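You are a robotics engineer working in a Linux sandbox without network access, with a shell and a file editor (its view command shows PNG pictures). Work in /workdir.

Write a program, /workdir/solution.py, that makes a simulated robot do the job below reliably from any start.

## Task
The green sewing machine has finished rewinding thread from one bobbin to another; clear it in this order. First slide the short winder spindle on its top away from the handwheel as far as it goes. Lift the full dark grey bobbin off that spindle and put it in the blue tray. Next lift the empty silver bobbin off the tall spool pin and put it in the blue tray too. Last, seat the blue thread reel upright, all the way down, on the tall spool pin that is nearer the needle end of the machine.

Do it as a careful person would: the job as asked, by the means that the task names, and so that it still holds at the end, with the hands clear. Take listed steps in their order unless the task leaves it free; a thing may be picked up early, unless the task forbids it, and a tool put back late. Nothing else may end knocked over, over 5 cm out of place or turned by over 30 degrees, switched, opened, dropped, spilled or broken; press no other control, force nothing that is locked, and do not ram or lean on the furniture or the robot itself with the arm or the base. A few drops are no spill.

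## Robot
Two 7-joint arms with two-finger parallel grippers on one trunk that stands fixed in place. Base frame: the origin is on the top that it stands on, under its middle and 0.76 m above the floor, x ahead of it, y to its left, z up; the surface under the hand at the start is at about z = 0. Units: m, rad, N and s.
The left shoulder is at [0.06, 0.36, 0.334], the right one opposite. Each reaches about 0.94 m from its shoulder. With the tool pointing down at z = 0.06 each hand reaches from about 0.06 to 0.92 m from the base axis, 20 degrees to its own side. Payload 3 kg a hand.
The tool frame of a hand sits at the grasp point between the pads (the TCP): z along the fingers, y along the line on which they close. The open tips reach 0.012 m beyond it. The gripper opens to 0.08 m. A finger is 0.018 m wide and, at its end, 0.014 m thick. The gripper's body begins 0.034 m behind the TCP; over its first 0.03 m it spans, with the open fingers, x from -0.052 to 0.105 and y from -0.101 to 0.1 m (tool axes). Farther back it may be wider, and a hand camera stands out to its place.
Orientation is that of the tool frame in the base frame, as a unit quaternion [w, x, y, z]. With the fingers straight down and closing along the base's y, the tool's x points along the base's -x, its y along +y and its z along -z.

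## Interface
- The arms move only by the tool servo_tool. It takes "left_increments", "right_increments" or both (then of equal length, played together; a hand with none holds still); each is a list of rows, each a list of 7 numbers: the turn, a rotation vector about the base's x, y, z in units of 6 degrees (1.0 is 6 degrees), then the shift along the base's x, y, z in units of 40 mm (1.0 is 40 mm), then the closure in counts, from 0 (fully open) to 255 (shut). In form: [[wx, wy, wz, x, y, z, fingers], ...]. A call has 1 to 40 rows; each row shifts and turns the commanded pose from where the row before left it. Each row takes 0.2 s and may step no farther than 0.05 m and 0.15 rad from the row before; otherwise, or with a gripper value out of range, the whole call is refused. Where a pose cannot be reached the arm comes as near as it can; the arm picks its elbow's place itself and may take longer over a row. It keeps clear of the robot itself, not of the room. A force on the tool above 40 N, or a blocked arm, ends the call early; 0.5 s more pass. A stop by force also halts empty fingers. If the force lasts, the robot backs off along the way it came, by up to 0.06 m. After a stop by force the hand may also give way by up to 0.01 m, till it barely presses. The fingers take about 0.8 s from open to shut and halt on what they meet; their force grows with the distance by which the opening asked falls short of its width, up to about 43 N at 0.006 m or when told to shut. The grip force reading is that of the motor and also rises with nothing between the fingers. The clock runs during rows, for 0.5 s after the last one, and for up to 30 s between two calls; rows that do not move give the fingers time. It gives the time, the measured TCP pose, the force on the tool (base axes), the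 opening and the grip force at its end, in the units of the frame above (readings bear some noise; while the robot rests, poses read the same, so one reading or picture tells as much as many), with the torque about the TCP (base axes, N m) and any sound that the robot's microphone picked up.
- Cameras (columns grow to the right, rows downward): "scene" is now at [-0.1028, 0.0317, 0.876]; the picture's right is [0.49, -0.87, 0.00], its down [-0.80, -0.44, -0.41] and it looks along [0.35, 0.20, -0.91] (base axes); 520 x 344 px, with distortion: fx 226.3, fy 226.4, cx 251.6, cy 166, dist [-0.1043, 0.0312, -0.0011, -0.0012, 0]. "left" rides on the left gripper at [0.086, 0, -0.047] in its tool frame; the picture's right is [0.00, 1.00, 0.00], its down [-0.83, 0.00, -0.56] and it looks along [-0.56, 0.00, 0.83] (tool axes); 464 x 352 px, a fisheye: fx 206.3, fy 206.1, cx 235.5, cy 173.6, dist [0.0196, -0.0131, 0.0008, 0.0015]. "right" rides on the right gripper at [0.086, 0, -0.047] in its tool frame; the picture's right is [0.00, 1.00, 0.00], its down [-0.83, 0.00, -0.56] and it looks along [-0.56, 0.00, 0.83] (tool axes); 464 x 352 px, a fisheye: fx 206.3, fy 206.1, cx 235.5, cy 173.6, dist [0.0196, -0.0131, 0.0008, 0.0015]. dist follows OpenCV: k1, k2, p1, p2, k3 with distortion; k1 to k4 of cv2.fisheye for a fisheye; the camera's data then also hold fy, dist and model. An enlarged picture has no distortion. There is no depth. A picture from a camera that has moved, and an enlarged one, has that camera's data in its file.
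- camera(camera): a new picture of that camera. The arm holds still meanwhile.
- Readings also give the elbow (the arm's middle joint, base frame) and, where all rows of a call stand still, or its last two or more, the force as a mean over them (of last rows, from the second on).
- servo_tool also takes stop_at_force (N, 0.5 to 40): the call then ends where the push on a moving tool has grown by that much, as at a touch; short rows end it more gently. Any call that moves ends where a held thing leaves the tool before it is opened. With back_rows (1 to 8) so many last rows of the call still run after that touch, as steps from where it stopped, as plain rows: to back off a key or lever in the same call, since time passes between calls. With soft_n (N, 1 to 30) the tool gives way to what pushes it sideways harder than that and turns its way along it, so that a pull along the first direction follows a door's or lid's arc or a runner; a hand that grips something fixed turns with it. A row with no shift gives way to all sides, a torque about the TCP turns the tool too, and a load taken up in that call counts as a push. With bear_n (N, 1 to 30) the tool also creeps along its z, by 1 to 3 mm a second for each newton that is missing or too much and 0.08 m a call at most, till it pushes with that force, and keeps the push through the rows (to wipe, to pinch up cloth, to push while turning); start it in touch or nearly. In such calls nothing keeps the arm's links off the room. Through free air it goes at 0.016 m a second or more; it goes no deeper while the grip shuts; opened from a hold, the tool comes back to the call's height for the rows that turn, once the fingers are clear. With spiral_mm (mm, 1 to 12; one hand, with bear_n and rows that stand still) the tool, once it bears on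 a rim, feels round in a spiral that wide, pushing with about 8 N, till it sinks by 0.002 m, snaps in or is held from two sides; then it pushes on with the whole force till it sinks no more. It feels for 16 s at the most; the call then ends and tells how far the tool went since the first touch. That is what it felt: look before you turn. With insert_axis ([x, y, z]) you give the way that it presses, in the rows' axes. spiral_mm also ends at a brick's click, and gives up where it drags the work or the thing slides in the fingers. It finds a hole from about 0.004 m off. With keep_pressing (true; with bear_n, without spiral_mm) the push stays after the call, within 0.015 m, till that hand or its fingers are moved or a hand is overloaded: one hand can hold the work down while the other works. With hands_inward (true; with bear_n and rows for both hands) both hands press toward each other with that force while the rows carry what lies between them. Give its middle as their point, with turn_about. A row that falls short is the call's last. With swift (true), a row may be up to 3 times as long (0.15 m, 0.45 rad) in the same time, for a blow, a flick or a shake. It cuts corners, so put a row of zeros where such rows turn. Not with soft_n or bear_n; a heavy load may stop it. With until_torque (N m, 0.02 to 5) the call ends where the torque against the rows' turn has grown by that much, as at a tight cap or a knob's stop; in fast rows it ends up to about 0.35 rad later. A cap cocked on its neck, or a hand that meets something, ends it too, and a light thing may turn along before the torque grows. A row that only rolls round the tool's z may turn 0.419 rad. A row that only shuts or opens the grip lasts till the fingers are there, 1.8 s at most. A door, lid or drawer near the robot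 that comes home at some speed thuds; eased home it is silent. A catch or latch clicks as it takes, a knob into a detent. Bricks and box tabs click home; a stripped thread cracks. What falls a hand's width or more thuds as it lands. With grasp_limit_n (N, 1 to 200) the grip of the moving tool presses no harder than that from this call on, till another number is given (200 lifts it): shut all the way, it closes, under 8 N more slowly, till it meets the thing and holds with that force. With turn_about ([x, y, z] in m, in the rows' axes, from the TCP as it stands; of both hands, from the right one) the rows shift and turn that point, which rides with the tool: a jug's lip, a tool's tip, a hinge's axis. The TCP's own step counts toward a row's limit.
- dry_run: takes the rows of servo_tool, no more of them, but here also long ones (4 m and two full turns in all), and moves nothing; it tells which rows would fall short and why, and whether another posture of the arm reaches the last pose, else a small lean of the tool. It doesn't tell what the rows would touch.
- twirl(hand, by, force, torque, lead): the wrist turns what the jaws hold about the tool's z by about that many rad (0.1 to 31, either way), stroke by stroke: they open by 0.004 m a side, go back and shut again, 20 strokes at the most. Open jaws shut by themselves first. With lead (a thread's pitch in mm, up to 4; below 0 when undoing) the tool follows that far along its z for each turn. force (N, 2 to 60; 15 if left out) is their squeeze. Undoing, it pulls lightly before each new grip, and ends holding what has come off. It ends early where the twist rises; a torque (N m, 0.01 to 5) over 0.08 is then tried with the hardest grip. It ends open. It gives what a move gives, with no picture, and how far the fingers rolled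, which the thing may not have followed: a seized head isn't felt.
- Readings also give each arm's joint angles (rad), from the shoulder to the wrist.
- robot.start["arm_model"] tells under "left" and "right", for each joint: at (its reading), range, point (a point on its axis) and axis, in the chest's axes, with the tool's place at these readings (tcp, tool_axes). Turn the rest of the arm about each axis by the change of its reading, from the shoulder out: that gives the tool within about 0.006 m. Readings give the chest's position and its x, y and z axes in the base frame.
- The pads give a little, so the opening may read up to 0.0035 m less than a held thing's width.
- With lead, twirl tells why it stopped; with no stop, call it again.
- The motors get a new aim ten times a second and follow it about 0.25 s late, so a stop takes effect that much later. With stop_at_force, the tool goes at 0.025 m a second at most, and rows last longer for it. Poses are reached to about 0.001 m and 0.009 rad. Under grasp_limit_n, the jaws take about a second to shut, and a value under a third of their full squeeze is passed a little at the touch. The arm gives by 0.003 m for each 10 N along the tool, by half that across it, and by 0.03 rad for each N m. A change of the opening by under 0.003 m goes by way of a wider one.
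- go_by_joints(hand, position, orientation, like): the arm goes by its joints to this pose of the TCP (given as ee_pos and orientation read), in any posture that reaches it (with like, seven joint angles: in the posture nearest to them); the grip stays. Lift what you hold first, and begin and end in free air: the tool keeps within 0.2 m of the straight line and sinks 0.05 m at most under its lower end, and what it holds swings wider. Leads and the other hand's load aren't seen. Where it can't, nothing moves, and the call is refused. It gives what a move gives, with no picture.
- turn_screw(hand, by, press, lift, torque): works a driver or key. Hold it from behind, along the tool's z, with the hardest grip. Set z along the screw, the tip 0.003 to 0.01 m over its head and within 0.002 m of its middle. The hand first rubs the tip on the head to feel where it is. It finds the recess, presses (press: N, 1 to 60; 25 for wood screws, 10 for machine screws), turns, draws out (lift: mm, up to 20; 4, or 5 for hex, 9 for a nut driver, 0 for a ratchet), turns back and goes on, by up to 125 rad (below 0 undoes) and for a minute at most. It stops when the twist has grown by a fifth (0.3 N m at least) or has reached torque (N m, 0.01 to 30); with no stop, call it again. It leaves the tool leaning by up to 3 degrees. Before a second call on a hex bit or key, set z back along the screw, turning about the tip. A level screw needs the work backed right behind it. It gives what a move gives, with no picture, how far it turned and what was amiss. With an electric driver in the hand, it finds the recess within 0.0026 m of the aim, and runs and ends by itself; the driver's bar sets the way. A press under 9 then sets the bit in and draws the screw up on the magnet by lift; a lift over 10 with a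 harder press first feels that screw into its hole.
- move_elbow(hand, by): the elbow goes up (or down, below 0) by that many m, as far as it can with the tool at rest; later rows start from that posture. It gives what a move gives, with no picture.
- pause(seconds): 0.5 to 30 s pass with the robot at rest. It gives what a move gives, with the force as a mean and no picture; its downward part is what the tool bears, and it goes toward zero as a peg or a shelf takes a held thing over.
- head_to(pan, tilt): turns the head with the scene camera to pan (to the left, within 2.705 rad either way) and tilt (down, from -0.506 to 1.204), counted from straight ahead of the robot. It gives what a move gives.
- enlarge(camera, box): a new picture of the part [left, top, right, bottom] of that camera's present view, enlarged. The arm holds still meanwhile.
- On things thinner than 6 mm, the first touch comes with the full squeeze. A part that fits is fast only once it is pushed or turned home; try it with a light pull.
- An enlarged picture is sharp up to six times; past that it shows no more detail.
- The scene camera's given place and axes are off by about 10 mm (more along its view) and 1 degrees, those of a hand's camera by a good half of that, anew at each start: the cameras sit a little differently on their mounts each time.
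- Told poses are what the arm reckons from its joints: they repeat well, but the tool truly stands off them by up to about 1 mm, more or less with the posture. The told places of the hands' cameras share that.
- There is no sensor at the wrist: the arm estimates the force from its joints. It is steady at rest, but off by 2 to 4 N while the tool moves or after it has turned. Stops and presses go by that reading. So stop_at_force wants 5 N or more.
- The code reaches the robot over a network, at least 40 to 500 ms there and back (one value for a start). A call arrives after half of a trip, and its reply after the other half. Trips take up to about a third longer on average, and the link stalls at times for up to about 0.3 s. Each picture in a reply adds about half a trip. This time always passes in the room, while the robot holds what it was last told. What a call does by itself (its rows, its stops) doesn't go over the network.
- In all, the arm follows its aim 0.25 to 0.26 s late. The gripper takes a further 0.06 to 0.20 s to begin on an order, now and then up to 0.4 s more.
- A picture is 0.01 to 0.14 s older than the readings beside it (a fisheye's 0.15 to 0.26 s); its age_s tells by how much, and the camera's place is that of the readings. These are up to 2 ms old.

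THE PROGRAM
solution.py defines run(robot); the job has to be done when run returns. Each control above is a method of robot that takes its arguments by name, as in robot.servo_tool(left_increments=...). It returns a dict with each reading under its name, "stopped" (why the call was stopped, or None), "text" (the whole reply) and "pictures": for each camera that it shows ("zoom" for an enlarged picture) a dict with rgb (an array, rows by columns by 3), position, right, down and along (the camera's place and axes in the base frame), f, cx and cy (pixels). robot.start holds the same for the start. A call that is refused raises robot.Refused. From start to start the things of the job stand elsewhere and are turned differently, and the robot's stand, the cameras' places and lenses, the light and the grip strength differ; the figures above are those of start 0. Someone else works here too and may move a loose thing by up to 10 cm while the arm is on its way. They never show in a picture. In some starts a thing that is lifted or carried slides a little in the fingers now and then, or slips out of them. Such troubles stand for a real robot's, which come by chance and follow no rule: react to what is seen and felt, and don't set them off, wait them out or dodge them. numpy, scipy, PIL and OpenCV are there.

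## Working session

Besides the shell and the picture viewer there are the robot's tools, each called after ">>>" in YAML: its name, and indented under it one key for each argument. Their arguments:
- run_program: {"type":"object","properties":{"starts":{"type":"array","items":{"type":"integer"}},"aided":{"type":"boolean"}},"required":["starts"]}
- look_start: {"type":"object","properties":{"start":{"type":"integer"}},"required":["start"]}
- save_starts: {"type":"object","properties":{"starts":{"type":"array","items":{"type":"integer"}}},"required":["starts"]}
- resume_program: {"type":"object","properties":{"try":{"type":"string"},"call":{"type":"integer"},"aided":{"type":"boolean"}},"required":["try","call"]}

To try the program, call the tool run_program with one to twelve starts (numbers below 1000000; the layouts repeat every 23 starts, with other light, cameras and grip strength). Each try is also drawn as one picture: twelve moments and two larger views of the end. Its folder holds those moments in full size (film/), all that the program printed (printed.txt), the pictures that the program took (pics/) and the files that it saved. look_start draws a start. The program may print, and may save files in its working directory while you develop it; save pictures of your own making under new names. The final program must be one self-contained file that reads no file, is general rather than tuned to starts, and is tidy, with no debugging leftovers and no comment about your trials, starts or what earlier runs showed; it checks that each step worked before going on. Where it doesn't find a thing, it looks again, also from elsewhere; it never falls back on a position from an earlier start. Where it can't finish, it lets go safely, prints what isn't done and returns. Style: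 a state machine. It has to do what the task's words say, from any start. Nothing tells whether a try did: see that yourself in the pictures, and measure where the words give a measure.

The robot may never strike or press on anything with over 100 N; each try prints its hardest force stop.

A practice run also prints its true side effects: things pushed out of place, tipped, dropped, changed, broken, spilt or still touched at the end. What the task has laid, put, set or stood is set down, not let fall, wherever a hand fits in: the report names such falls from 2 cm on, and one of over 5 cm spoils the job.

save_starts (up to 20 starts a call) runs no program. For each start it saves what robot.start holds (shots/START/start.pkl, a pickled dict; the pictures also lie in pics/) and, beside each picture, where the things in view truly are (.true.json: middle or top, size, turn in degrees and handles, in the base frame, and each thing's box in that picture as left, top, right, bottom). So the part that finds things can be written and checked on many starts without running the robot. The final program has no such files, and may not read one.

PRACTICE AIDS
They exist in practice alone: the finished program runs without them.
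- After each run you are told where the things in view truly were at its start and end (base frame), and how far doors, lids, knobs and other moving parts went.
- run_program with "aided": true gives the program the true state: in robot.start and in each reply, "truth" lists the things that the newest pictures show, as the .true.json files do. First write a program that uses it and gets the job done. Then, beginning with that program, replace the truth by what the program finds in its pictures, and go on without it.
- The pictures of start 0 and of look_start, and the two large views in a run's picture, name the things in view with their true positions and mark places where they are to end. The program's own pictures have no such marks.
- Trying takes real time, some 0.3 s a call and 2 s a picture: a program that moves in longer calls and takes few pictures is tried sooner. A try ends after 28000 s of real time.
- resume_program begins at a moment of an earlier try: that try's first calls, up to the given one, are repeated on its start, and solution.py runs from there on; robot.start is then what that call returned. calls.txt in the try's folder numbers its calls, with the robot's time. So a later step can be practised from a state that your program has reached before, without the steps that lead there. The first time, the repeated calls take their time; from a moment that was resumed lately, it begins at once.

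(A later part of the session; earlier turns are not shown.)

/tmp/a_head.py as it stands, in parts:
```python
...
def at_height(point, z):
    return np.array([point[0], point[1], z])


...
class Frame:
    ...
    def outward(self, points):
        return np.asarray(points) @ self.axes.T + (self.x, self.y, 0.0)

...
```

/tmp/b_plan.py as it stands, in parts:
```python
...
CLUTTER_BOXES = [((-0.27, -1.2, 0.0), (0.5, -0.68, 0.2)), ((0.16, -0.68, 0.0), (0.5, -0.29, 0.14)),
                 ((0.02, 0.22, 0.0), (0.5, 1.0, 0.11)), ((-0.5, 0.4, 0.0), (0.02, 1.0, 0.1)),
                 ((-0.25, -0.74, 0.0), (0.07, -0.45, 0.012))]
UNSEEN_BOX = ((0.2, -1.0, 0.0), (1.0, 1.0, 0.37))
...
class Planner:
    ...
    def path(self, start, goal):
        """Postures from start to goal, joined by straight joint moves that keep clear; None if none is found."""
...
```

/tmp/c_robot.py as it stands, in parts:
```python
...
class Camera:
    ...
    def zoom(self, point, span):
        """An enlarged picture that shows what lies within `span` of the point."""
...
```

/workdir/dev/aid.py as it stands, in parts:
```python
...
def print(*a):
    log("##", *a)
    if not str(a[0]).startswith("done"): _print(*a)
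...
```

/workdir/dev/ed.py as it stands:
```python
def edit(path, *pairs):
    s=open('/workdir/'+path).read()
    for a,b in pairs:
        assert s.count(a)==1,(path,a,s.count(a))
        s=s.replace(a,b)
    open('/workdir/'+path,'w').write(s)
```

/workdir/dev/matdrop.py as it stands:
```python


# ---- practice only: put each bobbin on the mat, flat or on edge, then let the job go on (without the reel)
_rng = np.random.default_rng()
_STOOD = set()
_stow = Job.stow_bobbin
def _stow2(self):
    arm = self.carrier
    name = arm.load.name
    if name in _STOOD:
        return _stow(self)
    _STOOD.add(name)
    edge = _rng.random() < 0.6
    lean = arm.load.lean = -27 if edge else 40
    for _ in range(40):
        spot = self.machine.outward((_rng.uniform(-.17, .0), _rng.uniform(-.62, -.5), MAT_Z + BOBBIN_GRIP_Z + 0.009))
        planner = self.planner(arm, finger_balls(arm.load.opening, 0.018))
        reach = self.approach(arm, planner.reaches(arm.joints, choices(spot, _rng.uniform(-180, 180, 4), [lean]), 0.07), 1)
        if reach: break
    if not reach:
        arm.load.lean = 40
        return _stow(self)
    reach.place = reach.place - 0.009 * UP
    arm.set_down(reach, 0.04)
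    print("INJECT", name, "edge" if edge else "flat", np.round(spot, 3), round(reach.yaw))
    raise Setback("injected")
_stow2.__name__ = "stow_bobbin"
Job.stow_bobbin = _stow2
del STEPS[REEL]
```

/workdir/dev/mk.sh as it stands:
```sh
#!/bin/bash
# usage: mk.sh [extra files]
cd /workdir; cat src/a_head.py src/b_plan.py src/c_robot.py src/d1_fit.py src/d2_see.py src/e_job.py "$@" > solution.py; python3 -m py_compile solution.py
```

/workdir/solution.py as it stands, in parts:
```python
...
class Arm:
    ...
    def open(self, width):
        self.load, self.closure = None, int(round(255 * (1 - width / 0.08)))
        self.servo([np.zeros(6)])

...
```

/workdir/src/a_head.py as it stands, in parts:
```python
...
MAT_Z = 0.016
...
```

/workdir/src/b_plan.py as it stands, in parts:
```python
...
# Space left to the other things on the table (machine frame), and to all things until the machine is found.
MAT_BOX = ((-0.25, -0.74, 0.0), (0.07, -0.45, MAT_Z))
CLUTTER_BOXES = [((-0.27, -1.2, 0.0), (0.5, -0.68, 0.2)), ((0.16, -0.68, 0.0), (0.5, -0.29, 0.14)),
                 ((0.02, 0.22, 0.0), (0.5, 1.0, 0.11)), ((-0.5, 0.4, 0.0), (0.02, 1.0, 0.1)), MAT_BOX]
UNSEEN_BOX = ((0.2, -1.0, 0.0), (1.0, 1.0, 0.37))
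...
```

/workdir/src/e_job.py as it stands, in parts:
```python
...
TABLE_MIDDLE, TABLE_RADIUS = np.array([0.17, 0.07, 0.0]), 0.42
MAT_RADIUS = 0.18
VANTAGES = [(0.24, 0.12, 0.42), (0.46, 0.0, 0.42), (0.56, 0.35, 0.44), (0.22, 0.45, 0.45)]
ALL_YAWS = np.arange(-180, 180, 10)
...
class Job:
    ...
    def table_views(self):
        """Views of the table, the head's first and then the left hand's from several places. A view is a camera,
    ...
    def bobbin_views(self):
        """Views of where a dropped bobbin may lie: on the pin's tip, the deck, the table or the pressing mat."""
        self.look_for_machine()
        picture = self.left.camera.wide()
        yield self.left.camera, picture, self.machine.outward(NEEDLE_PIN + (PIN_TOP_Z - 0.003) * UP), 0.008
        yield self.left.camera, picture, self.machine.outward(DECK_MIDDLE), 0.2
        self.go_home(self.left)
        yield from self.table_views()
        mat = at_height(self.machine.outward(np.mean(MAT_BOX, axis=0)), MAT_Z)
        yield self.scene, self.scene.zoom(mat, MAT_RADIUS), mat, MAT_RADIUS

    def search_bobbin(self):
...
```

```bash
cd /workdir; python3 - <<'E'
import sys; sys.path.insert(0,'dev')
from ed import edit
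edit('src/b_plan.py',
 ("MAT_BOX = ((-0.25, -0.74, 0.0), (0.07, -0.45, MAT_Z))\n", ""),
 ("(0.02, 1.0, 0.1)), MAT_BOX]", "(0.02, 1.0, 0.1)),\n                 ((-0.25, -0.74, 0.0), (0.07, -0.45, MAT_Z))]"))
edit('src/e_job.py',
 ("MAT_RADIUS = 0.18\n", "MAT_MIDDLE, MAT_RADIUS = np.array([-0.102, -0.587, MAT_Z]), 0.11  # in the machine's frame\n"),
 ("on the pin's tip, the deck, the table or the pressing mat.", "on the pin's tip, the deck, the pressing mat or the table."),
 ("""        yield from self.table_views()
        mat = at_height(self.machine.outward(np.mean(MAT_BOX, axis=0)), MAT_Z)
        yield self.scene, self.scene.zoom(mat, MAT_RADIUS), mat, MAT_RADIUS
""", """        mat = self.machine.outward(MAT_MIDDLE)
        yield self.scene, self.scene.zoom(mat, MAT_RADIUS + 0.05), mat, MAT_RADIUS
        yield from self.table_views()
"""))
E
awk 'length>120{print FILENAME": "FNR}' src/*.py; sed -i 's/edge = _rng.random() < 0.6/edge = _rng.random() < 0.8/' dev/matdrop.py; dev/mk.sh dev/aid.py dev/matdrop.py
```

```text
(no output)
```

>>> run_program:
  starts: [3003,3004]
  aided: true

```text
start 3003: the program ran to its end; ended at 604 s after 320 calls; force stops 0; side effects: none; picture: runs/071_start3003/film.png
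truly, at the start (base frame, m): bobbin middle [0.362, 0.179, 0.287], turned 0.0 degrees; blue bobbin tray top [0.23, 0.02, 0.003], turned 85.0 degrees; empty bobbin middle [0.39, 0.352, 0.285], turned 0.0 degrees; thread reel middle [0.108, 0.072, 0.028], turned 113.0 degrees; green sewing machine left spool pin top [0.39, 0.352, 0.279], turned -90.0 degrees; green sewing machine carry grip middle [0.368, 0.288, 0.28], turned to -0.0 degrees (shut 0.0, open 90.0); green sewing machine tension dial middle [0.315, 0.383, 0.228], turned to 60.0 degrees (shut 0.0, open 180.0); green sewing machine stitch length slider middle [0.314, 0.229, 0.223], slid to 0.022 (shut 0.0, open 0.033); green sewing machine handwheel middle [0.37, 0.137, 0.218], turned to -0.0 degrees (shut 0.0, open 360.0)
truly, at the end (base frame, m): bobbin middle [0.231, 0.036, 0.01], turned -135.0 degrees; blue bobbin tray top [0.23, 0.02, 0.003], turned 85.0 degrees; empty bobbin middle [0.249, -0.003, 0.01], turned -38.0 degrees; thread reel middle [0.108, 0.072, 0.028], turned 113.0 degrees; green sewing machine left spool pin top [0.39, 0.352, 0.279], turned -90.0 degrees; green sewing machine presser foot lever middle [0.433, 0.442, 0.151], turned to 69.8 degrees (shut 0.0, open 70.0); lid middle [0.565, 0.64, 0.069], turned -90.0 degrees; green sewing machine tension dial middle [0.315, 0.383, 0.228], turned to 60.0 degrees (shut 0.0, open 180.0); green sewing machine carry grip middle [0.368, 0.288, 0.28], turned to -0.0 degrees (shut 0.0, open 90.0); thread cone middle [0.485, 0.67, 0.048], turned 0.0 degrees; button jar middle [0.565, 0.64, 0.037], turned -90.0 degrees; green sewing machine presser foot middle [0.36, 0.444, 0.111], slid to 0.007 (shut 0.0, open 0.007)
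truly, parts that move: green sewing machine carry grip turns from 0 (shut) to 90 (open) degrees: -0 at the start, -0 to -0 on the way, -0 at the end; green sewing machine tension dial turns from 0 (shut) to 180 (open) degrees: 60 at the start, 60 to 60 on the way, 60 at the end; green sewing machine stitch length slider slides from 0 (shut) to 33 (open) mm: 22 at the start, 22 to 22 on the way, 22 at the end; green sewing machine handwheel turns from 0 (shut) to 360 (open) degrees: -0 at the start, -0 to -0 on the way, 0 at the end; green sewing machine stitch dial turns from 0 (shut) to 250 (open) degrees: 0 at the start, 0 to 0 on the way, 0 at the end; green sewing machine reverse lever slides from 0 (shut) to 12 (open) mm: -0 at the start, -0 to -0 on the way, -0 at the end; green sewing machine bobbin cover slides from 0 (shut) to 27 (open) mm: 0 at the start, 0 to 0 on the way, 0 at the end; green sewing machine bobbin winder slides from 0 (shut) to 11 (open) mm: 11 at the start, -0 to 11 on the way, 0 at the end
INJECT full bobbin flat [ 0.317 -0.187  0.042] 166
stow_bobbin: injected
INJECT empty bobbin edge [ 0.386 -0.158  0.042] -20
stow_bobbin: injected

start 3004: the program ran to its end; ended at 617 s after 317 calls; force stops 0; side effects: none; picture: runs/071_start3004/film.png
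truly, at the start (base frame, m): bobbin middle [0.362, 0.129, 0.287], turned 0.0 degrees; blue bobbin tray top [0.23, -0.03, 0.003], turned 85.0 degrees; empty bobbin middle [0.39, 0.302, 0.285], turned 0.0 degrees; thread reel middle [0.207, 0.231, 0.028], turned 150.0 degrees; green sewing machine left spool pin top [0.39, 0.302, 0.279], turned -90.0 degrees; green sewing machine carry grip middle [0.368, 0.238, 0.28], turned to -0.0 degrees (shut 0.0, open 90.0); green sewing machine handwheel middle [0.37, 0.087, 0.218], turned to -0.0 degrees (shut 0.0, open 360.0); green sewing machine stitch length slider middle [0.314, 0.179, 0.223], slid to 0.022 (shut 0.0, open 0.033); green sewing machine tension dial middle [0.315, 0.333, 0.228], turned to 60.0 degrees (shut 0.0, open 180.0); green sewing machine stitch dial middle [0.31, 0.174, 0.135], turned to 0.0 degrees (shut 0.0, open 250.0); green sewing machine reverse lever middle [0.309, 0.118, 0.102], slid to -0.0 (shut 0.0, open 0.012); green sewing machine middle [0.367, 0.286, 0.172], turned -90.0 degrees
truly, at the end (base frame, m): green sewing machine bobbin winder middle [0.362, 0.14, 0.278], slid to 0.0 (shut 0.0, open 0.011); bobbin middle [0.227, -0.016, 0.01], turned -66.0 degrees; blue bobbin tray top [0.229, -0.032, 0.003], turned 85.0 degrees; empty bobbin middle [0.244, -0.053, 0.01], turned 30.0 degrees; thread reel middle [0.207, 0.231, 0.028], turned 150.0 degrees; green sewing machine left spool pin top [0.39, 0.302, 0.279], turned -90.0 degrees; lid middle [0.565, 0.59, 0.069], turned -90.0 degrees; green sewing machine presser foot lever middle [0.433, 0.392, 0.151], turned to 69.8 degrees (shut 0.0, open 70.0); thread cone middle [0.485, 0.62, 0.048], turned 0.0 degrees; button jar middle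 [0.565, 0.59, 0.037], turned -90.0 degrees; green sewing machine tension dial middle [0.315, 0.333, 0.228], turned to 60.0 degrees (shut 0.0, open 180.0); green sewing machine needle bar middle [0.347, 0.39, 0.131], slid to 0.0006 (shut 0.0, open 0.028); green sewing machine carry grip middle [0.368, 0.237, 0.28], turned to -0.0 degrees (shut 0.0, open 90.0); thread reel middle [0.545, 0.71, 0.028], turned 0.0 degrees
truly, parts that move: green sewing machine carry grip turns from 0 (shut) to 90 (open) degrees: -0 at the start, -0 to -0 on the way, -0 at the end; green sewing machine handwheel turns from 0 (shut) to 360 (open) degrees: -0 at the start, -0 to -0 on the way, 0 at the end; green sewing machine stitch length slider slides from 0 (shut) to 33 (open) mm: 22 at the start, 22 to 22 on the way, 22 at the end; green sewing machine tension dial turns from 0 (shut) to 180 (open) degrees: 60 at the start, 60 to 60 on the way, 60 at the end; green sewing machine stitch dial turns from 0 (shut) to 250 (open) degrees: 0 at the start, 0 to 0 on the way, 0 at the end; green sewing machine reverse lever slides from 0 (shut) to 12 (open) mm: -0 at the start, -0 to -0 on the way, -0 at the end; green sewing machine bobbin cover slides from 0 (shut) to 27 (open) mm: 0 at the start, 0 to 0 on the way, 0 at the end; green sewing machine bobbin winder slides from 0 (shut) to 11 (open) mm: 11 at the start, -0 to 11 on the way, 0 at the end
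INJECT full bobbin flat [ 0.34  -0.302  0.042] 60
stow_bobbin: injected
lift_bobbin: the empty bobbin is no longer between the fingers
INJECT empty bobbin flat [ 0.361 -0.31   0.042] 104
stow_bobbin: injected
```

```bash
cd /workdir; dev/mk.sh
```

```text
(no output)
```

```bash
cd /workdir; dev/mk.sh; rm -rf dev/src_v10; cp -r src dev/src_v10; awk 'length>120{print FILENAME": "FNR}' solution.py; python3 - <<'E'
import ast,re
src=open('solution.py').read(); t=ast.parse(src); names=[]
for n in ast.walk(t):
    if isinstance(n,(ast.FunctionDef,ast.ClassDef)): names.append(n.name)
for n in t.body:
    if isinstance(n,ast.Assign):
        names+=[x.id for x in ast.walk(n) if isinstance(x,ast.Name) and isinstance(x.ctx,ast.Store)]
    if isinstance(n,(ast.Import,ast.ImportFrom)): names+=[a.asname or a.name for a in n.names]
print("unused:",[n for n in set(names) if len(re.findall(r'\b'+n+r'\b',src))<2])
print("leftovers:",re.findall(r'.*(?:open\(["\']|pickle|truth|INJECT|import os|time\.|practice).*',src))
E
tail -3 solution.py
```

```text
unused: []
leftovers: []

def run(robot):
    Job(robot).run()
```

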